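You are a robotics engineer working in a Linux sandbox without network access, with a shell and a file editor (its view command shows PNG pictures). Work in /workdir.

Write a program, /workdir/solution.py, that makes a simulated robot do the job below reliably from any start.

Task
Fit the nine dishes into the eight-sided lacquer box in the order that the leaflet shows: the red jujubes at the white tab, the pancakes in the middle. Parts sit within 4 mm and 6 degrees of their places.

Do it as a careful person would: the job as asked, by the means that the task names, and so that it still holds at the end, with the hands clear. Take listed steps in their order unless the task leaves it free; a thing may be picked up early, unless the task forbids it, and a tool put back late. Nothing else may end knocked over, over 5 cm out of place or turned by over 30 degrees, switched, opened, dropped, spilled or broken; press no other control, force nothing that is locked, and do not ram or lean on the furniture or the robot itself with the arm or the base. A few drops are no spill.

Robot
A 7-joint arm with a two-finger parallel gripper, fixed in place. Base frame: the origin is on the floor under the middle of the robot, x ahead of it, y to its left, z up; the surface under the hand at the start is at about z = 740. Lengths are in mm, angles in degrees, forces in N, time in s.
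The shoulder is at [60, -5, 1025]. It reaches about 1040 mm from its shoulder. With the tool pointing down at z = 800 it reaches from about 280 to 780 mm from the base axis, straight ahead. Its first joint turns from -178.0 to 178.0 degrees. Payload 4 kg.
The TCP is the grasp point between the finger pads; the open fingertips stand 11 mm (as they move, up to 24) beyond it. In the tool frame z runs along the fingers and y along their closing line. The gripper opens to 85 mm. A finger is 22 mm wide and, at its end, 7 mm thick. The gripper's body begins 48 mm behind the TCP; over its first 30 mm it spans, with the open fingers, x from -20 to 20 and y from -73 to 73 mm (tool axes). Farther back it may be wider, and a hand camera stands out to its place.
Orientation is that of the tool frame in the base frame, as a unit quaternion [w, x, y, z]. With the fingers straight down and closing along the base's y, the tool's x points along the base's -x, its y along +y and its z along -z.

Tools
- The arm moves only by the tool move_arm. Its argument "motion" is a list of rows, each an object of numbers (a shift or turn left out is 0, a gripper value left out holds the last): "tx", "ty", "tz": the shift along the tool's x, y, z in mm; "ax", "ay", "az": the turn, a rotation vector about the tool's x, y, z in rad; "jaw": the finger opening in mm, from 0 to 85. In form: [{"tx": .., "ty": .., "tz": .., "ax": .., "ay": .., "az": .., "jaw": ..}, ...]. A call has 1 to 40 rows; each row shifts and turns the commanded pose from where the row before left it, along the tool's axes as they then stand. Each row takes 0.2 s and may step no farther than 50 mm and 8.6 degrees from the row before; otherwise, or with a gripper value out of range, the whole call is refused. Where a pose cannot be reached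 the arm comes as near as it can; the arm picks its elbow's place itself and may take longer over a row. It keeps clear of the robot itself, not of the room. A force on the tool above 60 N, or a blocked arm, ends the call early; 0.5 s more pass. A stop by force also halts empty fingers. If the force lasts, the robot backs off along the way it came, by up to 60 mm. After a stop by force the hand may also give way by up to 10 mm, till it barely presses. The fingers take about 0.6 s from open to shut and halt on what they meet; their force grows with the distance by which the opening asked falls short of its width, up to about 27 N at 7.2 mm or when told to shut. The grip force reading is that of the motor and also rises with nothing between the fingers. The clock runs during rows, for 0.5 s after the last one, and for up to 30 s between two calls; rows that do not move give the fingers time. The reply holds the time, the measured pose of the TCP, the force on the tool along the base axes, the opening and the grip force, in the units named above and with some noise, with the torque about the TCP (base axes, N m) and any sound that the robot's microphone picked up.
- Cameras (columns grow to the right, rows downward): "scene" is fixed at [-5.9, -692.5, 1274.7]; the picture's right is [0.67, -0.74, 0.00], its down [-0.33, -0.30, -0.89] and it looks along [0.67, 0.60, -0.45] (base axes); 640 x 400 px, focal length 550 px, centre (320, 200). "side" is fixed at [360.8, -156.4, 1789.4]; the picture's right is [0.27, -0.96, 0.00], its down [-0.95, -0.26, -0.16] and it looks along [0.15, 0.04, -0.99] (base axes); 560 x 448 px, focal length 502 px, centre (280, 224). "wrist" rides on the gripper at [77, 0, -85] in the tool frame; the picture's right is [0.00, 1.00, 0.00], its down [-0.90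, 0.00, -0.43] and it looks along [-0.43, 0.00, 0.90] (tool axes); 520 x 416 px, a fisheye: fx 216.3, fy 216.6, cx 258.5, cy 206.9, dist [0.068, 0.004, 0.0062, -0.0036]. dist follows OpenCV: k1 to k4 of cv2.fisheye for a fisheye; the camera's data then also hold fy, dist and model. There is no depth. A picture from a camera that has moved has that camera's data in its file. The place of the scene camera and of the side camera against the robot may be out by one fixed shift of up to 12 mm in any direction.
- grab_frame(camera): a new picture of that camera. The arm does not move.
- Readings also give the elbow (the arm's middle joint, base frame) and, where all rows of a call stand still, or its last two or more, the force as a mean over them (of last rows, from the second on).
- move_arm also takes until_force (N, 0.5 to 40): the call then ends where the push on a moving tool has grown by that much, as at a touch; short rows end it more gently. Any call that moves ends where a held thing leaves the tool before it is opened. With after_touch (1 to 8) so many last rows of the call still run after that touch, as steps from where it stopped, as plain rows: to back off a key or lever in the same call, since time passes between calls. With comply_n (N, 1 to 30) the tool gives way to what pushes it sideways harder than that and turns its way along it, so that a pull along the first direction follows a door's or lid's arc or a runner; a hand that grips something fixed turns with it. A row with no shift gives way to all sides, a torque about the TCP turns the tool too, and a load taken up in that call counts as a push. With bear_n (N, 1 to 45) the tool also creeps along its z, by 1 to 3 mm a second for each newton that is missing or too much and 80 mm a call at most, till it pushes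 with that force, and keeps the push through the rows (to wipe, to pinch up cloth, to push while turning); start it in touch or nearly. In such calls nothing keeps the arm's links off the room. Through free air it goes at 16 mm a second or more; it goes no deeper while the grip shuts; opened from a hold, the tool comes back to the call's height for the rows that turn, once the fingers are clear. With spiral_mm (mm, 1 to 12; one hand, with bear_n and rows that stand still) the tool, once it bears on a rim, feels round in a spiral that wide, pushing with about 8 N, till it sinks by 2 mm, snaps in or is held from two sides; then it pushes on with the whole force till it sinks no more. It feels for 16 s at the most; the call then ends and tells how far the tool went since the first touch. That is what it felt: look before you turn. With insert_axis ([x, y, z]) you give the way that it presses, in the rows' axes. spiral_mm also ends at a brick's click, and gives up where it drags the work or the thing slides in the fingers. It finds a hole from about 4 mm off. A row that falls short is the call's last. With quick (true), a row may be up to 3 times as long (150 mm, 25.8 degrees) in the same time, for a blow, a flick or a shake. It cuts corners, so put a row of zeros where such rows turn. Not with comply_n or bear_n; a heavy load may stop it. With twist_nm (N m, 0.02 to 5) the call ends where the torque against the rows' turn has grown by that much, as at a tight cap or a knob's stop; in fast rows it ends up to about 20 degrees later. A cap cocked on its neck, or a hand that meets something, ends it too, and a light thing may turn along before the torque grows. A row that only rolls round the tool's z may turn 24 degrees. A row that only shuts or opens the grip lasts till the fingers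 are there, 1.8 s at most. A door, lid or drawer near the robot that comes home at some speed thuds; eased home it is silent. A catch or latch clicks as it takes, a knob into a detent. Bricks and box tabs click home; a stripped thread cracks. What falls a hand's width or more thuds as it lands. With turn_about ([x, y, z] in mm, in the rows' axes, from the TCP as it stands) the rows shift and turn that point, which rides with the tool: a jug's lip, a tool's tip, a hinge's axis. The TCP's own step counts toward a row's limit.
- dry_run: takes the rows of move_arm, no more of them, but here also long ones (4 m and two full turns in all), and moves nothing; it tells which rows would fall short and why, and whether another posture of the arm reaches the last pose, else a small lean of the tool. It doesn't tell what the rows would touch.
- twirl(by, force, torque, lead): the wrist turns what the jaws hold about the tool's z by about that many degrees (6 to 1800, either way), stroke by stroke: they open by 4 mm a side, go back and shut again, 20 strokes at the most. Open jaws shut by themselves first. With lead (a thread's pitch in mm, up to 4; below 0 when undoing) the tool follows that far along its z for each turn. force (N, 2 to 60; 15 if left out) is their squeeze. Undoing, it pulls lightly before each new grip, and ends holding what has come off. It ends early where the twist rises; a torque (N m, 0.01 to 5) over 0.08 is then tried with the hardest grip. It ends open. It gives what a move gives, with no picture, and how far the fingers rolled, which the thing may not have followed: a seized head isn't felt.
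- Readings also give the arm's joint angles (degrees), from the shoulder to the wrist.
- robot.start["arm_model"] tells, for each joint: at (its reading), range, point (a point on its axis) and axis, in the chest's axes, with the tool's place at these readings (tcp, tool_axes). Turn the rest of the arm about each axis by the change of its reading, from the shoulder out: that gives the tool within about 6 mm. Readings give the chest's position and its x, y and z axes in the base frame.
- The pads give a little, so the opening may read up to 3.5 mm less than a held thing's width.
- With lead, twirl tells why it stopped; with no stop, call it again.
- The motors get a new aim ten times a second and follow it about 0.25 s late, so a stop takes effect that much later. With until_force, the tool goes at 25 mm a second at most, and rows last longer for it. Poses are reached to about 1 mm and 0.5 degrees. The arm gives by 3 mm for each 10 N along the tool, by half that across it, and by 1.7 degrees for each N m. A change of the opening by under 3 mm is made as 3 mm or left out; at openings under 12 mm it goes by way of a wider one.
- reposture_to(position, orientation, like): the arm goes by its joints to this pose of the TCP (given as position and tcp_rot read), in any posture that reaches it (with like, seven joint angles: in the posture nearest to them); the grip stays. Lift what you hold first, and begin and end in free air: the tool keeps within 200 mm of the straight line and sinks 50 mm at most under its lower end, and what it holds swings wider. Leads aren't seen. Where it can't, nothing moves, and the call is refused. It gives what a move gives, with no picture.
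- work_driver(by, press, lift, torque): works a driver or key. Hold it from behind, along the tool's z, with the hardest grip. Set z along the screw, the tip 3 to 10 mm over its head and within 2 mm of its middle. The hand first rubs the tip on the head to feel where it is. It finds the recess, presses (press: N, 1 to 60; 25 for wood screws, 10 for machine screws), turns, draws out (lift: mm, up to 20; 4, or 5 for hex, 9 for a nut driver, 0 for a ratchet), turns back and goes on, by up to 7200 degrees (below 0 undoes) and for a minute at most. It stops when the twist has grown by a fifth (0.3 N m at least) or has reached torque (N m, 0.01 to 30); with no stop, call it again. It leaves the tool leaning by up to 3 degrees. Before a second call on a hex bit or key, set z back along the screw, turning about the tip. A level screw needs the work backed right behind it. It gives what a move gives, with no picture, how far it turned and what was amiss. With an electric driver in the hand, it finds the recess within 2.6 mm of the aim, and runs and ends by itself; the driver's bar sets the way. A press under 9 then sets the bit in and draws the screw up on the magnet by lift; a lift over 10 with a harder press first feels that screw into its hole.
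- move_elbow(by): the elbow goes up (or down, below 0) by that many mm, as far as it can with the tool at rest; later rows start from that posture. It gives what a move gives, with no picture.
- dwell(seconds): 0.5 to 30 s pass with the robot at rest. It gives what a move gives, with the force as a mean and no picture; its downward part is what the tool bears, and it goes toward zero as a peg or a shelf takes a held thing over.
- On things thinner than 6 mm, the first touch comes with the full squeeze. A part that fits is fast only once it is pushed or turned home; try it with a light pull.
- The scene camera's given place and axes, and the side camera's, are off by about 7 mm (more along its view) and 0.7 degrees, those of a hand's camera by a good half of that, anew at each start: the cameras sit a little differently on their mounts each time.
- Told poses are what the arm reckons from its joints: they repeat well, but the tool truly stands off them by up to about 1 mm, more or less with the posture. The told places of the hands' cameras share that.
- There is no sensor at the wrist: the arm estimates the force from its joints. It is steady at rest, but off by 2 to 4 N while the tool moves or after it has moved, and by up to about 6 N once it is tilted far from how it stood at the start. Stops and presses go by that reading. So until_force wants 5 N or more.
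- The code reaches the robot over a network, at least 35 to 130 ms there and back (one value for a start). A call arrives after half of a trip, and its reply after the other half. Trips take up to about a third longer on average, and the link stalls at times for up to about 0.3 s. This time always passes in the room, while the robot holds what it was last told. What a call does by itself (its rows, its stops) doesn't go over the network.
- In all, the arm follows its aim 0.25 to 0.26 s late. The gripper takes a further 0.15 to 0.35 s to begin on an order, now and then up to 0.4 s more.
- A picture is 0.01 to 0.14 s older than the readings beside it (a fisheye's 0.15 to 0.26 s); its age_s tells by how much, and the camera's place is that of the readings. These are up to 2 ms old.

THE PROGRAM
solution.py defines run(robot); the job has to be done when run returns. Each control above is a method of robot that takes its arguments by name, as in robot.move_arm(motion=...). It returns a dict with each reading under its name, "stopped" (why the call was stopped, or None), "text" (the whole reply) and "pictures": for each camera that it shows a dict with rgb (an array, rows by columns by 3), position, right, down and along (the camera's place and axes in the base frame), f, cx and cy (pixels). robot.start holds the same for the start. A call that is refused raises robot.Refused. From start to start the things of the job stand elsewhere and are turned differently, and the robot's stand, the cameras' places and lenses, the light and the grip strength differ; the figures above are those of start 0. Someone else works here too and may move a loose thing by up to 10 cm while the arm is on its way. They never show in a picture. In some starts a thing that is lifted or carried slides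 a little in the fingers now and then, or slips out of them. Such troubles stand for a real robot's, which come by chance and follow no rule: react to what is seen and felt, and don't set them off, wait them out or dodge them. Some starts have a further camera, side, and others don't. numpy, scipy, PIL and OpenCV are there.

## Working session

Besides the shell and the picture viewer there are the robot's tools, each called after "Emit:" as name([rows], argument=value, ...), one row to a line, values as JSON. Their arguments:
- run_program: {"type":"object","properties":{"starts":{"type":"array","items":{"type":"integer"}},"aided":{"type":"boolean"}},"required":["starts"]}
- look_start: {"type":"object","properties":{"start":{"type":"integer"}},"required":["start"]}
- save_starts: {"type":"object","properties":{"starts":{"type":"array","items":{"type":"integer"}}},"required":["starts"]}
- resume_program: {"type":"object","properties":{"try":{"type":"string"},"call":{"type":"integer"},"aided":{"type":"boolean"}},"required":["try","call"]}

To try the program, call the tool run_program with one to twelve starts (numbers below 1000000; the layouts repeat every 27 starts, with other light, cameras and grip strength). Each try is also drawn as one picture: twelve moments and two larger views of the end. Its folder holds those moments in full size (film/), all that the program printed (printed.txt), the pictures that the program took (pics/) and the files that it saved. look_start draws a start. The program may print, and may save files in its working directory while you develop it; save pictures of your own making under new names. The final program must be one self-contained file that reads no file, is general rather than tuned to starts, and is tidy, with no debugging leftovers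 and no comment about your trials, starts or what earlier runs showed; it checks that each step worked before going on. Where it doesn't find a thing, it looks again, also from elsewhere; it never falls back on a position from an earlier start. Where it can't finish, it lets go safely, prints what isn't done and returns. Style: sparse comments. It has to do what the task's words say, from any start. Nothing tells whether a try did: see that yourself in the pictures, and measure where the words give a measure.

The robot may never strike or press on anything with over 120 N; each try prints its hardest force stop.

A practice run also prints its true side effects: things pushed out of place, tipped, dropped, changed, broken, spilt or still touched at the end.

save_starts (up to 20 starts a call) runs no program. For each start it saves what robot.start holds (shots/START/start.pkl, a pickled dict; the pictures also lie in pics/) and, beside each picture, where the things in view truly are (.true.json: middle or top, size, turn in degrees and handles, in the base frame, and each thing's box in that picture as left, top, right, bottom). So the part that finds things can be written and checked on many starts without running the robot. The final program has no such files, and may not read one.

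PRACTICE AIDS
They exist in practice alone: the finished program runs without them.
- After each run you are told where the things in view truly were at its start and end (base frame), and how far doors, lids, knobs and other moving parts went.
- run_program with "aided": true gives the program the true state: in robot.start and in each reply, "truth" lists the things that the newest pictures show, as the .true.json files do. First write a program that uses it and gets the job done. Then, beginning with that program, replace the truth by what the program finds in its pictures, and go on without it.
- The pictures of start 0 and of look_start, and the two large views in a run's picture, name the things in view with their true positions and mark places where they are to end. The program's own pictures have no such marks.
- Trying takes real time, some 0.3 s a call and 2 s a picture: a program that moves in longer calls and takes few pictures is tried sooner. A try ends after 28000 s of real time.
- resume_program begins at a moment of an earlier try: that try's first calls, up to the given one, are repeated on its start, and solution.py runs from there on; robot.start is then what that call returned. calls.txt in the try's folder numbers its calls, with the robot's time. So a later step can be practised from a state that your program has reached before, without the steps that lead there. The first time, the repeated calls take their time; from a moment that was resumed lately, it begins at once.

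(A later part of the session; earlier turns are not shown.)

```bash
cd /workdir && cat part2.py
```

```text
def azimuth(pos):
    return np.degrees(np.arctan2(pos[1] - SHOULDER[1], pos[0] - SHOULDER[0]))


def pointing(yaw, lean=(0, 0)):
    """The tool pointing down at this yaw, then leant by a level rotation vector (degrees)."""
    return Rotation.from_rotvec([*lean, 0], degrees=True).as_matrix() @ spin(yaw) @ np.diag([1.0, -1, -1])


def attitude(pos, rot, wrist=0.0):
    """The yaw and lean of the tool, the yaw unwrapped to suit the last joint's angle."""
    lean = unit(np.cross(-UP, rot[:, 2])) * np.degrees(np.arccos(np.clip(-rot[2, 2], -1, 1)))
    flat = Rotation.from_rotvec(-lean, degrees=True).as_matrix() @ rot
    middle = azimuth(pos) + wrist
    return np.r_[middle + wrap(np.degrees(np.arctan2(flat[1, 0], flat[0, 0])) - middle), lean[:2]]


def twist(pos, rot):
    return abs(attitude(pos, rot)[0] - azimuth(pos))


def strain(pos, rot):
    """By how much the wrist would lie outside the arm's easy reach."""
    distance = np.linalg.norm(pos - WRIST * rot[..., 2] - SHOULDER, axis=-1)
    return np.maximum(0, np.maximum(distance - 726, 340 - distance))


def fingers(pos, rot, opening):
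    """Points on the outside of both fingers."""
    half, tip = opening / 2, finger_reach(opening)
    profile = ((0, 0), (4, 0), (8, 0), (0, 10), (10, 10), (12, 22), (15, 38), (30, 44))
    points = [(x, side * (half + out), tip - back)
              for x, side, (out, back) in product((-11, -5, 0, 5, 11), (-1, 1), profile)]
    return np.array(points) @ rot.T + pos


def grips(dish):
    """Ways to hold a dish, in its own frame: cost, closing line, the fingers' direction, pads' middle, width.

    A dish is held by a side and the side or corner opposite; one that has toppled by its base and rim.
    """
    shape = dish.shape
    if dish.tilt > 50:
        up = unit(dish.rot[2] * (1, 1, 0))
        yield 0, UP, -up, up * ((shape.outline @ up[:2]).max() - 18) + shape.height / 2 * UP, shape.height
        return
    for normal in shape.normals[[0, 1, 3] if shape is WEDGE else [0, 1, 2, 3]]:
        depth = shape.outline @ normal[:2]
        opposite, width = shape.outline[depth < depth.min() + 0.1], np.ptp(depth)
        for cost, below in ((0, 8 if shape is WEDGE else 5), (10, 2)):
            middle = np.r_[opposite.mean(0), shape.height - below] + normal * width / 2
            yield cost + 8 * (len(opposite) == 1), normal, -UP, middle, width


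Grasp = namedtuple("Grasp", "pos rot width opening grip")

# The way down into the box: (inward, height) from the dish's place.
DESCENT = {WEDGE: ((-4, HOVER), (-4, 21), (1.2, 21), (1.2, 5)), DRUM: ((0, HOVER), (0, 26), (0, 5))}


class Setback(Exception):
    """A step did not work."""


class Arm:
    def __init__(self, robot):
        self.robot, self.mount = robot, Mount()
        self.note(robot.start)

    def note(self, reply):
        w, x, y, z = reply["tcp_rot"]
        self.pos, self.rot = np.array(reply["position"], float), Rotation.from_quat([x, y, z, w]).as_matrix()
        self.opening, self.joints = reply["width"], reply["joint angles"]

    def attitude(self):
        return attitude(self.pos, self.rot, self.joints[6])

    def near(self, pos, rot, within):
        return max(np.linalg.norm(self.pos - pos), 80 * abs(self.rot - rot).max()) < within

    def follow(self, path, speed, jaw=None, feel=False):
        """Runs through rows of position, yaw and lean; False if it was stopped on the way."""
        path = np.array([np.r_[self.pos, self.attitude()], *path])
        steps = np.diff(path, axis=0)
        ticks = np.maximum(np.linalg.norm(steps[:, :3], axis=1) / (0.2 * speed),
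                           np.linalg.norm(steps[:, 3:], axis=1) / 7)
        ticks = np.r_[0, np.cumsum(ticks + 1e-6)]
        rows, pos, rot = [], self.pos, self.rot
        for tick in np.linspace(0, ticks[-1], int(np.ceil(ticks[-1])) + 1)[1:]:
            aim = np.array([np.interp(tick, ticks, column) for column in path.T])
            turned = pointing(aim[3], aim[4:])
            step = np.r_[(aim[:3] - pos) @ rot, Rotation.from_matrix(rot.T @ turned).as_rotvec()]
            rows.append(dict(zip(("tx", "ty", "tz", "ax", "ay", "az"), step.tolist())))
            pos, rot = aim[:3], turned
        if jaw is not None:
            rows[0]["jaw"] = float(jaw)
        rows += [{"tx": 0.0}] * (0 if feel else 2)
        for first in range(0, len(rows), 40):
            reply = self.robot.move_arm(motion=rows[first:first + 40], **({"until_force": 7} if feel else {}))
            self.note(reply)
            if reply["stopped"]:
                return False
        return True

    def go(self, pos, rot, speed=200, jaw=None, feel=False):
        return self.follow([np.r_[pos, attitude(pos, rot)]], speed, jaw, feel)

    def slide(self, shift, speed=100, feel=False):
        return self.follow([np.r_[self.pos + shift, self.attitude()]], speed, feel=feel)

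    def travel(self, pos, rot, jaw=None):
        """Takes the empty hand to a pose, above everything on the table."""
        if self.pos[2] < TABLE + 90:
            self.slide(UP * (TABLE + 100 - self.pos[2]))
        if not self.go(pos, rot, jaw=jaw):
            raise Setback("the arm was stopped on its way")

    def straighten(self):
        """Brings the elbow back over the hand if it has strayed, so that the wrist keeps its range."""
        if abs(self.joints[2]) > 50 or self.joints[5] < 0:
            heading = azimuth(self.pos)
            pos, rot = SHOULDER + spin(heading) @ [390, 0, 0], pointing(heading)
            self.travel(pos, rot)
            x, y, z, w = Rotation.from_matrix(rot).as_quat().tolist()
            with suppress(self.robot.Refused):
                self.note(self.robot.reposture_to(position=pos.tolist(), orientation=[w, x, y, z],
                                                  like=[float(heading), 15, 0, 95, 0, 70, 0]))

    def jaws(self, opening):
        self.note(self.robot.move_arm(motion=[{"jaw": float(opening)}, {"tx": 0.0}, {"tx": 0.0}]))

    def look(self):
        picture = self.robot.grab_frame(camera="wrist")["pictures"]["wrist"]
        return View(picture, self.pos, self.rot, self.opening, self.mount)

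    def look_at(self, target, distance, yaw=0.0, sideways=0.0, forward=0.0):
        """A picture of the target, with the tool leant as near to the wish as its reach allows."""
        heading, poses = azimuth(target), []
        for lean in range(-15, 46, 3):
            rot = pointing(heading + yaw, (spin(heading) @ [sideways, -lean, 0])[:2])
            pos = target - rot @ [55, 0, distance]
            pos[2] = max(pos[2], TABLE + 100)
            poses.append((100 * strain(pos, rot) + abs(lean - forward), pos, rot))
        self.travel(*min(poses, key=lambda pose: pose[0])[1:], jaw=85)
        return self.look()


class Job:
    def __init__(self, robot):
        self.arm = Arm(robot)
        self.first = View(robot.start["pictures"]["wrist"], self.arm.pos, self.arm.rot, self.arm.opening,
                          self.arm.mount)
        self.box = self.wood = None
        self.overview = []
        self.colours = {name: np.array(colour) for name, colour in FOODS.items()}
        self.dishes = {}
        self.seated, self.fallen = set(), set()
        self.grip = self.width = None  # the held dish in the tool's frame, and the opening on it
        self.urgent = []  # dishes to deal with before the next in order
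        self.failed = []  # grasps that did not work

    def bodies(self, but=None):
        return [self.box] + [dish for name, dish in self.dishes.items() if name != but]

    def boxed(self):
        return [self.box] + [self.dishes[name] for name in self.seated]

    def place(self, name):
        if name == "pancake":
            return Body(DRUM, self.box.world(BOX_FLOOR * UP), self.box.rot)
        turn = spin(45 * list(FOODS).index(name))
        return Body(WEDGE, self.box.world(turn @ [0, -RING, BOX_FLOOR]), self.box.rot @ turn)

    def around_box(self, ahead, left, z=TABLE + 30):
        """A point given from the box's middle, as the robot faces it."""
        return spin(azimuth(self.box.pos)) @ [ahead, left, 0] + [*self.box.pos[:2], z]

    # Finding things

    def find_box(self):
        """Finds the box and its tab, and the camera's true seat by views from all round."""
        box = spot_box(self.first)
        for heading in (0, -40, -80, -40, 0, 40, 80, 40, 0):
            if box:
                self.arm.straighten()
                side, middle = np.sign(self.arm.joints[6]) or 1, np.r_[box.pos[:2], TABLE + BOX.height]
                views = [self.arm.look_at(middle, distance, side * yaw, sideways, forward)
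                         for distance, yaw, sideways, forward in ((150, 140, 0, 0), (80, 90, 0, 0), (120, 45, 20, 0),
                                                                  (110, 0, 0, 21), (80, -45, 0, 0), (120, -90, -20, 0))]
                box = align(views, self.arm.mount)
                if box and calibrate(views, [box], self.arm.mount) > 0.75 and face_tab(views, box):
                    self.box = box
                    return views
                self.arm.mount = Mount()
            box = spot_box(self.arm.look_at(spin(heading) @ [560, 0, TABLE], 260))
        raise Setback("the box is not to be seen")

    def identify(self, views):
        """Notes where the loose dishes in the views are; returns their names."""
        names, known = self.waiting(), self.boxed()
        found = [(share, dish, food_colour(facing(views, dish), dish, known))
                 for share, dish in find_dishes(views, known)]
        found = [item for item in found if item[2] is not None]
        costs = np.zeros((len(names), len(found) + len(names)))
        for i, name in enumerate(names):
            for j, (share, dish, colour) in enumerate(found):
                misfit = (dish.shape is DRUM) != (name == "pancake")
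                costs[i, j] = unlike(colour, self.colours[name]) ** 2 / 3.5 + 11 * (0.53 - share) + 100 * misfit
                if name in self.dishes:
                    costs[i, j] += np.interp(gap(dish, self.dishes[name]), (8, 12, 110, 160), (-2, 0, 0, 1.5))
        matches = {names[i]: found[j] for i, j in zip(*linear_sum_assignment(costs)) if costs[i, j] < 0}
        for name, (_, dish, colour) in matches.items():
            if name not in self.dishes:
                self.colours[name] = colour
            self.dishes[name] = dish
        return set(matches)

    def survey(self, ahead):
        return [self.arm.look_at(self.around_box(ahead, left), 190) for left in (-310, -150, 150, 310)]

    def prepare(self):
        self.overview = self.find_box()
        bare = np.array([self.around_box(-150, left, TABLE) for left in range(-60, 61, 10)])
        self.wood = np.median(np.concatenate([view.colours(bare)[view.sees(bare)] for view in self.overview]), 0)
        for name in FOODS:
            self.colours[name] += 0.8 * (self.wood - WOOD) * (0, 1, 1)
        for ahead in (-20, -120, 60):
            views = self.survey(ahead)
            self.overview += views
            calibrate(self.overview, self.bodies(), self.arm.mount)
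            self.identify(views)
            if len(self.dishes) == len(FOODS):
                break
        calibrate(self.overview, self.bodies(), self.arm.mount, (3, 2, 1.5, 1.5))

    def search(self, name):
        """Looks for a dish round its last place, then over the whole table."""
        if name in self.dishes:
            last = np.r_[self.dishes[name].pos[:2], TABLE + 40]
            views = [self.arm.look_at(last + spin(azimuth(last) + side) @ [65, 0, 0], 120)
                     for side in (-60, -135, 135, 60)]
            clues = views, self.dishes[name], self.colours[name], self.bodies(but=name)
            if name not in self.fallen and name in self.identify(views):
                return
            score, dish = find_fallen(*clues)
            if score < 0.6:
                score, dish = max((score, dish), find_toppled(*clues), key=lambda result: result[0])
            if score > 0.42:
                self.dishes[name] = dish
                return
        if not any(name in self.identify(self.survey(ahead)) for ahead in (-20, -140, 60)):
            raise Setback("it is not to be seen")

    def track_box(self, view, others):
        """Follows small shifts of the box, taken together with the dishes in it."""
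        group = [body.copy() for body in self.boxed()]
        share = fit([view], group, others, (2, 2, 0.3, 0.05, 0.05, 1), (4, 3, 2, 1.5))
        if share > 0.45:
            self.set_box(group[0])
        return share > 0.45

    def set_box(self, box):
        self.box = Body(BOX, [*box.pos[:2], TABLE], spin(box.yaw))
        self.dishes.update({name: self.place(name) for name in self.seated})

    def lies_right(self, name, views):
        """Whether the dish fits the views in its place, and hardly better anywhere near it."""
        place, others = self.place(name), self.bodies(but=name)
        dish = place.copy()
        share = fit(views, [dish], others, (1.5, 1.5, 0.5, 0.1, 0.1, 2), (2, 1.5, 1.5))
        best, rival = seek(views, place, others, 6, 7.5, (3, 3, 0.5, 0.1, 0.1, 6))
        if best > share + 0.15:
            share, dish = best, rival
        colour = food_colour(views, place, others)
        return (share > 0.33 and close(dish, place, 3.5, 5.5)
                and colour is not None and np.linalg.norm((colour - self.colours[name])[1:]) < 0.6)

    def inspect(self):
        """Finds the box anew and checks every dish in it."""
        for ahead in (0, -90):
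            views = [self.arm.look_at(self.around_box(ahead, left), 130) for left in (-70, 70)]
            if all(self.track_box(view, []) for view in views):
                break
            box = spot_box(self.arm.look_at(self.around_box(ahead, 0), 220), 0.45)
            if box:
                views = [self.arm.look_at(box.top, 130, yaw) for yaw in (-70, 70)]
                if fit(views, [box], [], (8, 8, 0.3, 0.05, 0.05, 4)) > 0.35 and face_tab(views, box):
                    self.set_box(box)
                    break
        else:
            raise Setback("the box is not to be seen")
        self.seated = {name for name in self.seated if self.lies_right(name, views)}

    # Handling

    def held(self):
        return Body(self.grip.shape, self.arm.pos + self.arm.rot @ self.grip.pos, self.arm.rot @ self.grip.rot)

    def hand_for(self, pos, rot):
        """The tool's pose that brings the held dish to this pose."""
        tool = rot @ self.grip.rot.T
        return pos - tool @ self.grip.pos, tool

    def plan_grasp(self, name):
        """The easiest grasp of a dish that has not failed yet."""
        dish, place, others = self.dishes[name], self.place(name), self.bodies(but=name)
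        options = []
        for (cost, across, along, middle, width), side in product(grips(dish), (-1, 1)):
            axes, reach = np.c_[side * np.cross(across, along), side * across, along], finger_reach(width) - 7
            for pitch, roll in product(range(-40, 41, 5), range(-14, 15, 2)):
                seat = axes @ Rotation.from_euler("y", pitch, degrees=True).as_matrix()
                rot = dish.rot @ axes @ Rotation.from_euler("XY", (roll, pitch), degrees=True).as_matrix()
                pos = dish.world(middle) - reach * rot[:, 2]
                if strain(pos, rot) or strain(pos + 35 * UP, rot) or (pos + rot @ CAMERA)[2] < TABLE + 95:
                    continue
                twists = [twist(pos, rot)] + [twist(place.pos, place.rot @ seat)] * (dish.shape is WEDGE)
                awkward = (pitch / 10) ** 2 + (roll / 3) ** 2 + max(max(twists) - 150, 0) / 10 + sum(twists) / 1000
                failed = sum(np.linalg.norm(pos - p) < 20 and abs(rot - r).max() < 0.25 for p, r in self.failed)
                grip = Body(dish.shape, reach * UP - seat.T @ middle, seat.T)
                options.append((cost + awkward + 4 * failed, pos, rot, width, grip))
        least, best = np.inf, None
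        for cost, pos, rot, width, grip in sorted(options, key=lambda option: option[0]):
            if cost > least:
                break
            for slack in (18, 13, 9, 6):
                points = fingers(pos, rot, width + slack)
                room = min(slack / 2, points[:, 2].min() - TRAY - 4, *(body.clearance(points) for body in others))
                total = cost + 10 * max(4 - room, 0) + (9 - room) / 10
                if total < least:
                    least, best = total, Grasp(pos, rot, width, width + slack, grip)
        if not best:
            raise Setback("it lies out of reach")
        return best

    def sight(self, name):
        """Measures a dish by two close views, ending above it; False if it isn't where it was."""
        grasp, others = self.plan_grasp(name), self.bodies(but=name)
        above = grasp.pos - 65 * grasp.rot[:, 2]
        aside = [above + side * 70 * unit(grasp.rot[:, 1] * (1, 1, 0)) + 25 * UP for side in (-1, 1)]
        views = []
        for point in (min(aside, key=lambda point: np.linalg.norm(point - SHOULDER)), above):
            self.arm.travel(point, grasp.rot, jaw=grasp.opening)
            views.append(self.arm.look())
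        share, dish = seek(views, self.dishes[name], others, 8, 15, (4, 4, 4, 3, 3, 6))
        if share < 0.5 or min(fit([view], [dish.copy()], others, [0.3] * 6, (2, 1.5)) for view in views) < 0.4:
            return False
        upright = dish.turned(spin(dish.yaw))
        if dish.tilt < 10 and fit(views, [upright], others, (2, 2, 2, 0.05, 0.05, 2), (3, 2, 1.5)) > share - 0.08:
            dish = upright
            if gap(dish, self.box) < 70 and dish.pos[2] < TABLE + BOX_FLOOR + 6:
                dish.pos[2] = TABLE + BOX_FLOOR
        fit(views[1:], [dish], others, (1, 1, 0.1, 0.05, 0.05, 1), (2, 1.5))
        self.dishes[name] = dish
        return True

    def locate(self, name):
        if name not in self.dishes or name in self.fallen or not self.sight(name):
            self.search(name)
            if not self.sight(name):
                raise Setback("it could not be measured")

    def pick(self, name):
        pos, rot, width, opening, grip = self.plan_grasp(name)
        points = fingers(pos, rot, opening)
        blocking = [other for other, dish in self.dishes.items() if other != name and dish.clearance(points) < 0.5]
        if blocking:
            self.urgent += [name, blocking[-1]]
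            raise Setback("another dish is in the fingers' way")
        self.failed.append((pos, rot))
        back = 28 * rot[:, 2]
        self.arm.go(pos - back, rot, 100, jaw=opening)
        if fit([self.arm.look()], [self.dishes[name].copy()], self.bodies(but=name), [1] * 6, (2, 1.5)) < 0.3:
            raise Setback("it has been moved")
        if not (self.arm.near(pos - back, rot, 5) and self.arm.go(pos, rot, 25, feel=True)
                and self.arm.near(pos, rot, 2.5)):
            self.arm.slide(-back)
            raise Setback("the fingers did not get round it")
        if np.linalg.norm(self.arm.pos - pos) > 0.7:
            self.arm.go(pos, rot, 25)
        self.arm.jaws(0)
        if abs(self.arm.opening - width) > 3.5:
            self.let_go(opening)
            raise Setback("the grip missed")
        self.grip, self.width = grip, self.arm.opening
        self.fallen.discard(name)
        self.arm.slide((TRAY_RIM - TRAY + HEADROOM) * UP, 60)
        if not self.see_hold(name, self.arm.look()):
            self.arm.go(pos, rot, 20, feel=True)
            self.let_go(opening)
            self.fallen.add(name)
            raise Setback("it sat badly in the fingers")
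        self.failed.pop()

    def check_hold(self, name):
        self.dishes[name] = self.held()
        if self.arm.opening < self.width - 4:
            self.grip = None
            self.fallen.add(name)
            self.urgent.append(name)
            raise Setback("it slipped out")

    def see_hold(self, name, view):
        """Measures how the dish sits in the fingers."""
        self.check_hold(name)
        dish, rot = self.held(), self.arm.rot
        shifts = np.array([x * rot[:, 0] - z * UP for x in range(-4, 5) for z in range(-4, 15)])
        dish.pos += shifts[agreement([view], dish, [], shifts).argmax()]
        if fit([view], [dish], [], (1.5, 0.3, 3, 0.2, 1, 0.2), (3, 2, 1.5, 1.5), rot) < 0.4:
            return False
        self.grip = Body(dish.shape, (dish.pos - self.arm.pos) @ rot, rot.T @ dish.rot)
        return True

    def let_go(self, opening):
        self.arm.jaws(opening)
        self.grip = None
        self.arm.slide(-50 * self.arm.rot[:, 2])

    def carry(self, name, pos, rot):
        """Takes the held dish to a pose, low, and round rather than over the other things."""
        start, shape = self.held().pos, self.grip.shape
        t = np.linspace(0, 1, 41)[:, None]
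        attitudes = self.arm.attitude() * (1 - t) + attitude(*self.hand_for(pos, rot)) * t
        tools = np.array([pointing(row[0], row[1:]) for row in attitudes])
        pulls = [0 * UP] + [spin(angle)[:, 0] * size for angle in range(0, 360, 45) for size in (120, 260)]
        curves = np.array([start * (1 - t) ** 3 + 3 * (start + a) * t * (1 - t) ** 2
                           + 3 * (pos + b) * t ** 2 * (1 - t) + pos * t ** 3 for a in pulls for b in pulls]) * (1, 1, 0)
        foot = shape.points[shape.kinds < LIP][::4]
        feet = curves[:, :, None] + np.einsum("tij,pj->tpi", tools @ self.grip.rot, foot)
        heights = np.full(curves.shape[:2], np.clip(start[2], TRAY_RIM + HEADROOM, TABLE + BOX_FLOOR + HOVER))
        for body in self.bodies(but=name):
            beside = body.shape.outside((feet - body.top * (1, 1, 0)) @ spin(body.yaw)).min(-1)
            heights = np.maximum(heights, np.select([beside < -2, beside < 12], body.highest + np.r_[HEADROOM, 12]))
        lengths = np.linalg.norm(np.diff(curves, axis=1, prepend=curves[:, :1]), axis=2)
        hands = curves + heights[..., None] * UP - tools @ self.grip.pos
        depth = curves @ spin(azimuth(self.box.pos))[:, 0]
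        astray = np.maximum(depth - depth[0, [0, -1]].max() - 5, 0) + strain(hands, tools)
        best = ((lengths * (1 + (heights - heights.min()) / 4)).sum(1) + 30 * astray.sum(1)).argmin()
        need = heights[best] + start[2] - self.held().lowest
        need[[0, -1]] = np.maximum(need[[0, -1]], (start[2], pos[2]))
        along = np.cumsum(lengths[best])
        height = (need - 0.7 * np.maximum(abs(along[:, None] - along) - 12, 0)).max(1)
        path = np.c_[curves[best] + height[:, None] * UP - tools @ self.grip.pos, attitudes]
        arrived = height[0] < start[2] + 4 or self.arm.follow(path[:1], 80)
        arrived = arrived and self.arm.follow(path, 130)
        self.check_hold(name)
        if not (arrived and self.arm.near(path[-1, :3], tools[-1], 20)):
            raise Setback("the arm was stopped on its way")

    def steer(self, name, pos, rot, speed):
        """Moves the held dish gently; False if it touched something."""
        free = self.arm.go(*self.hand_for(pos, rot), speed, feel=True)
        self.check_hold(name)
        return free

    def resting(self, spot):
        """The held dish standing on the spot; a toppled one leant so far over that it will sink upright."""
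        dish = self.held()
        if abs(self.grip.rot[1, 2]) < 0.7:
            return Body(dish.shape, spot, spin(dish.yaw))
        lean = spin(azimuth(spot))[:2, 0] * -52 * np.sign(self.grip.rot[1, 2])
        dish = Body(dish.shape, spot, pointing(azimuth(spot), lean) @ self.grip.rot)
        dish.pos[2] += spot[2] - dish.lowest
        return dish

    def free_spot(self, others):
        """The held dish's pose on a flat, bare spot nearby, where it can be taken from straight above."""
        start = self.held().pos
        disc = np.mgrid[-56:57:4, -56:57:4, 0:1].reshape(3, -1).T
        disc = disc[np.linalg.norm(disc, axis=1) < 58]
        spots = [self.around_box(ahead, left, TRAY) for ahead in range(-240, 21, 20) for left in range(-360, 361, 20)]
        spots.sort(key=lambda spot: np.linalg.norm(spot - start) - 2 * min(np.linalg.norm(spot - self.box.pos), 260))
        for spot in spots:
            rest = self.resting(spot)
            if strain(*self.hand_for(rest.pos + HEADROOM * UP, rest.rot)) or strain(spot + 110 * UP, pointing(0)):
                continue
            if any(np.linalg.norm((spot - body.pos)[:2]) < body.shape.radius + 75 for body in others):
                continue
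            views = [view for view in self.overview if unit(view.eye - spot)[2] > 0.75 and view.sees(spot + disc).all()]
            if views and np.median([self.roughness(view, spot + disc) for view in views]) < 1:
                return rest
        raise Setback("there is no free spot to set it down")

    def roughness(self, view, points):
        """Below 1 where the points show plain table or tray."""
        edges = np.hypot(*(view.sample(slope, view.project(points))[:, 1] for slope in view.slopes))
        return max(np.percentile(edges, 99) / 0.45, abs(np.median(view.colours(points)[:, 0]) - self.wood[0]) / 0.7)

    def set_aside(self, name):
        others = self.bodies(but=name)
        while True:
            rest = self.free_spot(others)
            self.carry(name, rest.pos + HEADROOM * UP, rest.rot)
            self.steer(name, rest.pos - 12 * UP, rest.rot, 15)
            if self.held().lowest < TRAY + 14:
                break
            others.append(rest)
            self.arm.slide(HEADROOM * UP, 60)
        self.dishes[name] = Body(rest.shape, [*rest.pos[:2], TABLE + 2], spin(rest.yaw))
        if rest.tilt > 10:
            self.fallen.add(name)
        self.let_go(self.arm.opening + 18)

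    def goal(self, name):
        """The held dish's place, the pancakes turned the shortest way."""
        place = self.place(name)
        if place.shape is DRUM:
            turn = azimuth(place.pos) - azimuth(self.arm.pos) + self.held().yaw
            place.rot = spin(turn + wrap(place.yaw - turn, 45))
        return place

    def can_seat(self, name):
        goal = self.goal(name)
        pos, rot = self.hand_for(goal.pos, goal.rot)
        points = fingers(pos, rot, self.arm.opening + 2)
        return rot[2, 2] < -0.99 and all(body.clearance(points) > 0 for body in self.boxed())

    def seat(self, name):
        """Lowers the held dish into its place: a wedge first outward of it, where its sides have play."""
        goal = self.goal(name)
        self.carry(name, goal.pos + HOVER * UP, goal.rot)
        for nudge in ((0, 0), (0, 1), (1.5, 0), (-1.5, 0), (0, -1.5)):
            view = self.arm.look()
            self.see_hold(name, view)
            if not self.track_box(view, [self.held()]):
                raise Setback("the box is not where it was")
            goal = self.goal(name)
            stops = [goal.world([*nudge, 0]) + goal.rot @ [0, inward, height] for inward, height in DESCENT[goal.shape]]
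            if all(self.steer(name, stop, goal.rot, 20) for stop in stops):
                if self.steer(name, goal.pos + 3 * UP, goal.rot, 10):
                    self.steer(name, goal.pos - 7 * UP, goal.rot, 10)
            if abs(self.held().pos[2] - goal.pos[2]) > 3:
                self.see_hold(name, self.arm.look())
            if abs(self.held().pos[2] - goal.pos[2]) <= 3:
                self.let_go(self.arm.opening + 8)
                return
            self.arm.slide((goal.pos[2] + HOVER - self.held().pos[2]) * UP, 50)
        raise Setback("it does not go down into its place")

    def waiting(self):
        return [name for name in FOODS if name not in self.seated]

    def settle(self, name):
        self.seated.add(name)
        self.fallen.discard(name)
        self.dishes[name] = self.place(name)

    def handle(self, name):
        """Takes a dish and seats it if its turn has come and the grasp allows; else sets it aside."""
        due, fell = name == self.waiting()[0], name in self.fallen
        self.seated.discard(name)
        self.arm.straighten()
        self.locate(name)
        if due and close(self.dishes[name], self.place(name), 2.5, 3):
            self.settle(name)
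            if fell:
                self.inspect()
            return
        self.pick(name)
        if not due or not self.can_seat(name):
            self.set_aside(name)
            return
        self.seat(name)
        self.settle(name)
        self.arm.slide(35 * UP)
        view = self.arm.look()
        if not (self.track_box(view, []) and self.lies_right(name, [view]) and self.waiting()):
            self.inspect()

    def work(self):
        self.prepare()
        tries, name = dict.fromkeys(FOODS, 0), None
        while self.waiting():
            if not self.grip:
                name = self.urgent.pop() if self.urgent else self.waiting()[0]
            tries[name] += 1
            if tries[name] > (15 if self.grip else 13):
                raise Setback(f"the {name} dish would not go in")
            try:
                if self.grip:
                    self.set_aside(name)
                    self.inspect()
                else:
                    self.handle(name)
            except Setback as setback:
                print(f"{name}: {setback}")

    def withdraw(self):
        if self.grip:
            self.arm.slide((TABLE - 5 - self.held().pos[2]) * UP, 15, feel=True)
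            self.let_go(self.arm.opening + 8)
        self.arm.slide(max(TABLE + 180 - self.arm.pos[2], 0) * UP)


def run(robot):
    job = Job(robot)
    try:
        job.work()
    except (Setback, robot.Refused) as reason:
        print(f"Stopped: {reason}")
    job.withdraw()
    missing = job.waiting()
    print("Not in the box: " + ", ".join(missing) if missing else "All nine dishes are in the box.")
```

```bash
cd /workdir && cat debug.py inject.py build.sh sm.sh mkres.py; ls runs | tail -20
```

```text
import pickle as _pk, time as _tm
np.set_printoptions(precision=1, suppress=True, linewidth=220)
_S = {'n': 0, 'job': None, 't': 0, 'truth': {}}
def _b(b): return 'None' if b is None else f"{b.pos} y{b.yaw:.1f} t{b.tilt:.1f}"
def _wrap(cls, fn, show):
    f = getattr(cls, fn)
    def g(self, *a, **k):
        r = f(self, *a, **k); show(self, r, *a, **k); return r
    setattr(cls, fn, g)
def _note(self, r, reply):
    _S['t'] = reply['time_s']; _S['reply'] = reply
    for t in reply.get('truth') or []: _S['truth'][t['name']] = t
_wrap(Arm, 'note', _note)
def _follow(self, r, path, speed, jaw=None, feel=False):
    e = np.r_[self.pos, self.attitude()] - path[-1]; R = _S['reply']
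    print(f"   mv t{_S['t']:.0f} {np.array(path[-1])} err{e} F{np.array(R['wrist_force'])} w{R['width']} j{np.round(R['joint angles']).astype(int)[[2,3,6]]}", 'feel' * feel, (R['stopped'] or '')[:70], *[l for l in R['text'].split('\n') if 'sound' in l.lower()])
_wrap(Arm, 'follow', _follow)
_wrap(Arm, 'jaws', lambda s, r, o: print('   jaws', round(o), s.opening, _S['reply']['grasp_force']))
def _look(self, v):
    _S['n'] += 1; v.n = _S['n']; j = _S['job']; print('   look', _S['n'])
    _pk.dump(dict(cam=v.picture, pos=v.tool_pos, rot=v.tool_rot, opening=v.opening, mount=(self.mount.offset.copy(), self.mount.bleed), truth=dict(_S['truth']),
                  box=j.box and (j.box.pos, j.box.rot), dishes={k: (d.pos, d.rot) for k, d in j.dishes.items()}, seated=set(j.seated), colours=dict(j.colours)), open(f"v_{_S['n']:03d}.pkl", 'wb'))
_wrap(Arm, 'look', _look)
_wrap(Job, '__init__', lambda s, r, robot: _S.update(job=s))
_wrap(Job, 'prepare', lambda s, r: print('PREP', s.arm.mount.offset[:3], np.degrees(s.arm.mount.offset[3:]).round(2).tolist(), round(s.arm.mount.bleed, 2), 'box', _b(s.box), 'wood', s.wood.astype(float).round(2).tolist()))
_wrap(Job, 'identify', lambda s, r, v: print('IDENT', [x.n for x in v], *[f"\n      {k} {_b(s.dishes[k])} {s.colours[k].astype(float).round(2).tolist()}" for k in FOODS if k in r]))
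_wrap(Job, 'sight', lambda s, r, n: print('SIGHT', n, r, _b(s.dishes[n])))
_wrap(Job, 'plan_grasp', lambda s, r, n: print('  plan', n, r.pos, attitude(r.pos, r.rot), 'tw', round(twist(r.pos, r.rot)), 'open', round(r.opening)))
_wrap(Job, 'see_hold', lambda s, r, n, v: print('HOLD', n, r, s.grip.pos, round(float(np.degrees(np.arcsin(s.grip.rot[0, 2]))), 1), 'at', _b(s.held())))
_wrap(Job, 'track_box', lambda s, r, v, o: print('BOX', r, _b(s.box)))
_wrap(Job, 'lies_right', lambda s, r, n, v: print('LIES', n, r))
_wrap(Job, 'can_seat', lambda s, r, n: print('CAN', n, r))
_wrap(Job, 'free_spot', lambda s, r, n: print('SPOT', _b(r)))
_wrap(Job, 'inspect', lambda s, r: print('INSPECT', len(s.seated)))
_fit, _seek, _fd, _cal, _tab, _fc = fit, seek, find_dishes, calibrate, face_tab, food_colour
def fit(*a, **k):
    r = _fit(*a, **k)
    if not _S.get('q'): print(f'     fit {r:.2f}', _b(a[1][0]))
    return r
def seek(*a):
    q = _S.get('q'); _S['q'] = 1; r = _seek(*a); _S['q'] = q
    if not q: print(f'     seek {r[0]:.2f} d', a[1].local(r[1].pos), f'{wrap(r[1].yaw - a[1].yaw):.1f} tilt {r[1].tilt:.1f}')
    return r
def find_dishes(*a, **k):
    _S['q'] = 1; t = _tm.time(); r = _fd(*a, **k); _S['q'] = 0
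    print('  found', round(_tm.time() - t), 's', [(round(float(s), 2), 'WD'[d.shape is DRUM], *d.pos.round().astype(int).tolist()) for s, d in r]); return r
def _finder(f, tag):
    def g(views, last, *a):
        _S['q'] = 1; t = _tm.time(); sc, r = f(views, last, *a); _S['q'] = 0
        n = [k for k, d in _S['job'].dishes.items() if d is last][0]; T = _S['truth'].get(n + ' dish')
        print(tag, n, views[0].n, round(_tm.time() - t), 's', f"{sc:.2f} {r.centre} y{r.yaw:.0f} t{r.tilt:.0f}", 'true', T and (T['centre'], T['yaw'], T['tilt'])); return sc, r
    return g
find_fallen, find_toppled = _finder(find_fallen, 'FALLEN'), _finder(find_toppled, 'TOPPLED')
def calibrate(*a):
    r = _cal(*a); print('  cal', round(r, 2)); return r
def food_colour(*a):
    r = _fc(*a)
    if not _S.get('q'): print('     col', None if r is None else r.astype(float).round(2).tolist())
    return r
_run = run
def run(robot):
    import traceback
    try: _run(robot)
    except Exception: print('CRASH', traceback.format_exc())
    T = _S['truth']
    if T:
        if _S['job'].box is not None:
            _S['job'].arm.look_at(_S['job'].box.top, 150); _S['job'].arm.slide(UP)
        t = T['eight-sided lacquer box']; R = spin(t['yaw']); c = np.array(t['centre']) + R @ [0, 8, 0]; E = []
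        for k, n in enumerate(FOODS):
            d = T[n + ' dish']; Q = R @ spin(45 * k); p = c + Q @ [0, -59 * (k < 8), 15 if k < 8 else 22]
            E.append((np.linalg.norm(d['centre'] - p), abs(wrap(d['yaw'] - t['yaw'] - 45 * k, 360 if k < 8 else 45)), d['tilt']))
        E = np.array(E); print('RESULT', 'OK' if E[:, 0].max() < 3.5 and E[:, 1:].max() < 5 else 'FAIL', E.max(0), E[:, 0])
    print('END', _S['t'], _S['n']); print(' ' * 1930, '.')

_run2 = run
def run(robot):
    rng = np.random.default_rng(int(abs(robot.start['position'][0]) * 1000 + robot.start['pictures']['wrist']['rgb'].sum()) % 2 ** 31)
    class Proxy:
        start, Refused = robot.start, robot.Refused
        def reposture_to(self, **k): return robot.reposture_to(**k)
        drops = 0
        def grab_frame(self, **k): return robot.grab_frame(**k)
        def move_arm(self, motion, **k):
            job = _S['job']
            if job.grip and self.drops < 9 and 'jaw' not in motion[0]:
                moving = [i for i, r in enumerate(motion) if 'tz' in r]
                p = 0.02 if 'until_force' not in k else 0.03
                hit = [i for i in moving if rng.random() < p]
                if hit and job.held().pos[2] > 765:
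                    i = max(hit[0] - 2, 0); self.drops += 1
                    rows = [dict(r) for r in motion[:i + 4]]; rows[i]['jaw'] = job.arm.opening + 8
                    r = robot.move_arm(motion=rows, **k)
                    r = robot.move_arm(motion=[{'jaw': 0.0}, {'tx': 0.0}])
                    print('INJECT', np.array(r['position']) - [*job.box.pos[:2], 0], r['width'])
                    r['stopped'] = 'injected: the held thing left the tool'
                    return r
            return robot.move_arm(motion=motion, **k)
    _run2(Proxy())
#!/bin/bash
cd /workdir; if [ "$1" = final ]; then cat part1.py part2.py > solution.py; else cat part1.py part2.py debug.py $1 > solution.py; fi; python3 -c "import solution"
#!/bin/bash
# summary of runs
for d in "$@"; do echo "== $d"; grep -E "^(TOPPLED|FALLEN|INJECT|SPOT|INSPECT|SIGHT .* False|LIES .* False|HOLD .* False|BOX False|[a-z ]+:|Stopped|CRASH|RESULT|END|Not in|All nine)|row.*left the tool|sound|blocked|above 60" $d/printed.txt | cut -c1-${W:-170} | head -${N:-40}; done
# usage: mkres.py rundir viewno name  -> res.py ; prints the call to resume from
import sys,pickle,zlib,base64,numpy as np
d,n,name=sys.argv[1],int(sys.argv[2]),sys.argv[3]
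def ld(k): return pickle.load(open(f'{d}/v_{k:03d}.pkl','rb'))
r=ld(n); ov=[]
import cv2
for k in range(1,11):
    q=ld(k); c=dict(q['cam']); c['rgb']=cv2.imencode('.jpg',c['rgb'],[1,92])[1].tobytes(); ov.append((c,q['pos'],q['rot'],q['opening']))
st={k:r[k] for k in ('mount','box','dishes','seated','colours')}; st['ov']=ov
blob=base64.b64encode(pickle.dumps(st)).decode()
open('res.py','w').write(f'''
def _prep(self):
    import base64
    st = _pk.loads(base64.b64decode("{blob}"))
    m = self.arm.mount; m.offset, m.bleed = st['mount']; self.box = Body(BOX, *st['box']); self.seated = set(st['seated']); self.colours = st['colours']
    self.dishes = {{k: Body(DRUM if k == 'pancake' else WEDGE, *p) for k, p in st['dishes'].items()}}
    for c, *a in st['ov']:
        c['rgb'] = cv2.imdecode(np.frombuffer(c['rgb'], np.uint8), 1); self.overview.append(View(c, *a, m))
    self.wood = WOOD
    if "{name}" in FOODS: self.fallen.add("{name}"); self.urgent.append("{name}")
Job.prepare = _prep
''')
g=[l.split()[0] for l in open(d+'/calls.txt') if 'grab_frame' in l]
print('resume at call',g[n-1])
025_start1007
025_start120
025_start121
025_start122
025_start123
025_start124
025_start125
025_start126
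025_start2011
025_start3023
025_start4057
025_start5099
026_start128
026_start129
026_start130
026_start131
026_start132
026_start133
026_start134
026_start137
```

```bash
cd /workdir && cut -c1-170 runs/026_start133/printed.txt | head -150
```

```text
     fit 0.94 [608.1   2.8 736.4] y37.8 t0.6
     fit 0.94 [608.    2.5 736.9] y37.7 t0.5
     fit 0.94 [607.8   2.3 737.2] y37.7 t0.4
     fit 0.93 [607.6   1.8 737.8] y37.5 t0.3
     fit 0.92 [607.3   1.3 738.4] y37.6 t0.2
     fit 0.94 [607.6   1.9 737.7] y37.7 t0.3
     fit 0.93 [606.9   0.7 739.3] y37.5 t0.1
     fit 0.93 [607.4   1.5 738.2] y37.7 t0.3
     fit 0.92 [607.1   1.  738.9] y37.6 t0.1
     fit 0.36 [585.5  21.6 744.5] y-5.7 t0.2
     fit 0.36 [584.5  20.4 746.1] y-5.4 t0.3
     fit 0.35 [586.6  22.6 742.8] y-5.9 t0.2
     fit 0.15 [ 521.7 -250.1  758.3] y38.8 t0.1
     fit 0.21 [543.8 224.8 761.9] y18.3 t0.3
   mv t3 [ 649.6   37.4  916.  -139.8    0.    -0. ] err[ 0.3  0.4 -0.6  0.  -0.2  0.3] F[-0.1  0.   1. ] w85.1 j[  22   65 -133]  
   look 1
   mv t6 [607.4  56.9 846.  -89.8   0.   -0. ] err[-0.  -0.5  0.  -0.   0.3 -0.3] F[-0.2  0.7  0.2] w85.1 j[  9  81 -90]  
   look 2
   mv t8 [568.8  -2.8 892.1 -44.8  20.    0.1] err[ 0.3  0.4  0.3 -0.2 -0.1  0.1] F[0.8 1.1 1.9] w85.1 j[-14  85 -29]  
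   look 3
   mv t11 [516.9   1.5 849.    0.2   0.1 -21. ] err[ 0.1 -0.4 -0.2  0.2  0.1 -0.2] F[-0.8 -1.   1.5] w85.1 j[ -6 123 -13]  
   look 4
   mv t14 [568.9 -37.2 846.   45.2   0.   -0. ] err[-0.6 -0.3  0.1 -0.2 -0.   0.1] F[-0.4  0.2  1.2] w85.1 j[-25  89  33]  
   look 5
   mv t16 [607.7  -8.8 897.6  90.2 -20.   -0.1] err[ 0.  -0.1  0.  -0.1 -0.  -0.3] F[-0.7 -0.1 -0.3] w85.1 j[-27  76  58]  
   look 6
     fit 0.98 [604.9  -0.7 734.4] y38.0 t0.0
     fit 0.98 [604.9  -0.7 734.4] y38.0 t0.0
     fit 0.98 [604.9  -0.7 734.4] y38.0 t0.0
     fit 0.98 [604.9  -0.7 734.5] y38.0 t0.0
     fit 0.98 [604.9  -0.7 734.5] y38.0 t0.0
     fit 0.98 [604.9  -0.7 734.5] y38.0 t0.0
     fit 0.37 [597.3 -13.2 747.7] y38.2 t0.1
     fit 0.43 [611.   -8.7 733.6] y-6.7 t0.2
     fit 0.29 [882.   39.2 726.4] y27.3 t0.1
     fit 0.22 [ 835.5 -142.4  733.9] y-2.1 t0.6
     fit 0.30 [880.6  38.5 727.6] y28.0 t0.1
     fit 0.24 [ 836.3 -141.6  734. ] y2.8 t0.4
     fit 0.24 [ 834.6 -141.5  735.8] y2.7 t0.2
     fit 0.31 [879.5  37.9 728.9] y28.3 t0.1
     fit 0.41 [611.6  -4.6 726.8] y38.1 t0.1
     fit 1.00 [606.5  -4.6 734.5] y38.0 t0.3
     fit 1.00 [606.5  -4.6 734.5] y38.0 t0.3
     fit 1.00 [606.5  -4.6 734.5] y38.0 t0.3
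     fit 1.00 [606.5  -4.6 734.5] y38.0 t0.3
     fit 0.22 [596.6   8.7 754.5] y38.5 t0.1
     fit 0.18 [607.    7.8 755.9] y43.4 t0.1
     fit 0.21 [635.2   4.3 759.3] y-0.9 t0.3
     fit 0.19 [603.  208.4 721. ] y28.2 t0.2
     fit 0.19 [596.2 192.9 732.7] y26.0 t0.1
     fit 1.00 [606.5  -4.6 734.5] y38.0 t0.3
     fit 0.21 [593.9 182.7 738.2] y28.8 t0.3
     fit 0.18 [634.2 -19.8 758.6] y-2.9 t0.1
     fit 0.15 [595.3 174.7 739.2] y18.7 t0.1
     fit 0.97 [609.1  -4.6 733.2] y38.1 t0.3
     fit 0.50 [610.3  -8.6 727.9] y38.2 t0.1
     fit 0.97 [609.1  -4.6 733.2] y38.1 t0.3
     fit 0.97 [609.1  -4.6 733.3] y38.1 t0.3
     fit 0.97 [609.1  -4.6 733.3] y38.1 t0.3
     fit 0.97 [609.1  -4.6 733.3] y38.1 t0.2
     fit 0.37 [604.3 -11.8 744.7] y38.1 t0.3
     fit 0.14 [579.3  36.1 729.8] y15.3 t0.0
     fit 0.17 [602.7 299.2 737.6] y4.6 t0.1
     fit 0.18 [604.7 309.4 731.2] y0.5 t0.0
     fit 0.21 [601.7 327.  734.5] y4.7 t0.1
     fit 0.22 [594.7 184.7 737.3] y25.4 t0.2
     fit 0.20 [603.3 298.  738.6] y6.9 t0.1
     fit 0.18 [597.1 196.2 730.3] y23.5 t0.2
     fit 0.56 [619.   -8.6 729.6] y37.7 t0.7
     fit 0.56 [619.1  -8.3 729.7] y37.8 t0.9
     fit 0.91 [613.9  -5.5 735.7] y37.7 t0.2
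     fit 0.91 [613.9  -5.5 735.7] y37.7 t0.2
     fit 0.91 [613.9  -5.5 735.7] y37.7 t0.2
     fit 0.92 [613.9  -5.5 735.7] y37.8 t0.2
     fit 0.32 [607.9  -0.4 746.1] y38.2 t0.2
     fit 0.14 [ 540.3 -241.5  725.8] y18.1 t0.1
     fit 0.13 [ 540.7 -242.4  725.1] y18.5 t0.0
     fit 0.21 [ 617.1 -235.6  725.9] y35.7 t0.2
     fit 0.21 [ 616.1 -241.2  723.8] y34.1 t0.2
     fit 0.24 [658.   24.2 739.4] y-0.1 t0.3
     fit 0.09 [ 532.2 -236.8  732. ] y24.7 t0.1
     fit 0.06 [557.2 244.3 730.4] y15.7 t0.0
     fit 1.00 [613.8  -2.1 734.3] y38.0 t0.1
     fit 0.40 [618.4  -3.5 727.2] y38.1 t0.0
     fit 1.00 [613.8  -2.1 734.3] y38.0 t0.1
     fit 1.00 [613.8  -2.1 734.3] y38.0 t0.1
     fit 0.31 [617.9  -5.8 743.2] y38.0 t0.1
     fit 0.27 [609.4  -5.2 744.2] y38.1 t0.1
     fit 0.32 [615.6  10.9 752.6] y38.2 t0.1
     fit 0.43 [607.6 -12.9 744.2] y38.1 t0.1
     fit 0.11 [631.2 -14.  757.2] y33.6 t0.1
     fit 0.16 [ 707.2 -160.   735.1] y37.3 t0.1
     fit 0.15 [ 704.7 -168.7  726.1] y36.7 t0.1
     fit 0.14 [ 707.1 -159.1  735.9] y35.8 t0.1
     fit 0.12 [ 470.6 -126.1  725.7] y9.0 t0.1
     fit 0.14 [ 714.1 -185.8  722.8] y37.3 t0.1
     fit 0.84 [613.   -1.  733.4] y38.3 t0.2
     fit 0.43 [617.2  -2.4 725.2] y38.2 t0.6
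     fit 0.84 [613.   -1.  733.4] y38.3 t0.2
     fit 0.84 [613.   -1.  733.4] y38.3 t0.2
     fit 0.84 [613.   -1.  733.4] y38.3 t0.2
     fit 0.84 [613.   -1.  733.4] y38.3 t0.2
     fit 0.84 [613.   -1.  733.5] y38.3 t0.3
     fit 0.17 [609.  -36.9 728.1] y23.9 t0.0
     fit 0.18 [609.1 -36.5 730.8] y23.0 t0.1
     fit 0.34 [887.   45.1 741. ] y40.5 t0.2
     fit 0.29 [884.7  47.4 743.3] y39.0 t0.2
     fit 0.22 [652.9 -11.7 747.6] y-2.1 t0.2
     fit 0.23 [873.4  56.1 750.1] y47.7 t0.0
     fit 0.32 [892.7  42.2 737.2] y41.1 t0.2
  cal 0.94
   mv t22 [ 541.1 -283.8  960.   -30.5    0.    -0. ] err[1.5 0.4 0.6 0.2 0.1 0.2] F[0.4 0.7 1. ] w85.1 j[-8 68 -3]  
   look 7
   mv t24 [ 536.2 -136.6  960.   -16.     0.    -0. ] err[-0.2  0.  -0.1 -0.1 -0.1  0.1] F[0.3 0.6 0.4] w85.1 j[-12  83  -5]  
   look 8
   mv t26 [537.1 133.4 960.   15.6   0.   -0. ] err[-0.2  0.1  0.   0.2 -0.3 -0. ] F[ 0.2 -0.3  1.2] w85.1 j[-23  83 -10]  
   look 9
   mv t28 [543.  280.6 960.   30.2   0.   -0. ] err[ 0.1  0.3  0.8 -0.5  0.3 -0.1] F[-0.1  0.1  1.2] w85.1 j[-25  68 -11]  
   look 10
  cal 0.93
  found 13 s [(0.95, 'W', 494, -215, 745), (0.94, 'W', 668, 313, 744), (0.93, 'W', 679, -309, 744), (0.9, 'W', 669, 197, 745), (0.88, 'W', 510, -385, 745), (0.86, 'D', 58
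     col [5.15, 0.15, 0.3]
     col [5.06, -0.29, 0.99]
     col [4.43, 0.49, 0.5]
     col [5.27, 0.21, 0.89]
     col [4.8, 0.65, 0.84]
     col [5.39, 0.09, 0.12]
     col [5.05, 0.45, -0.08]
     col [4.33, 0.16, 0.11]
     col [4.1, 1.14, 0.19]
IDENT [7, 8, 9, 10] 
      jujube [ 653.6 -201.1  743.9] y-165.2 t0.8 [4.1, 1.14, 0.19] 
      chestnut [668.5 197.4 744.7] y-125.0 t0.9 [5.27, 0.21, 0.89] 
      sesame sweet [532.5 197.1 744.8] y-9.9 t0.4 [4.33, 0.16, 0.11] 
      pine nut [ 494.3 -215.3  744.8] y74.8 t0.5 [5.15, 0.15, 0.3] 
      ginkgo nut [668.4 312.7 744.5] y-70.0 t0.4 [5.06, -0.29, 0.99] 
      persimmon [ 509.7 -384.6  744.6] y-94.9 t0.2 [4.8, 0.65, 0.84] 
      walnut [ 679.4 -308.9  744.3] y-77.7 t0.2 [4.43, 0.49, 0.5] 
      rice puff [532.5 313.  743.8] y80.1 t0.2 [5.05, 0.45, -0.08] 
      pancake [ 581.7 -293.8  742.3] y17.0 t0.2 [5.39, 0.09, 0.12]
  cal 0.8
PREP [-1.7  5.  -3.5] [0.03, -0.29, -0.4] 0.42 box [609.6  -1.8 740. ] y-96.8 t0.0 wood [4.98, 0.29, 0.38]
  plan jujube [ 652.9 -201.2  780.4] [15.4  0.1 -0.8] tw 34 open 74
   mv t40 [ 633.4 -133.9  870.4   15.4    0.1   -0.8] err[ 2.2 -0.1 -0.6  0.1  0.1  0.2] F[0.5 0.  0.4] w74.5 j[-20  69  18]  
   look 11
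   mv t42 [ 652.  -201.4  845.4   15.4    0.1   -0.8] err[ 0.5  0.8 -0.3  0.   0.1 -0.2] F[0.6 0.1 1.4] w73.9 j[-20  61  25]  
   look 12
     seek 0.70 d [ 0.7 -0.4  0.3] -0.4 tilt 0.4
     fit 0.64 [ 652.7 -200.9  743.8] y-165.0 t0.4
     fit 0.75 [ 652.5 -200.9  743.9] y-165.1 t0.3
```

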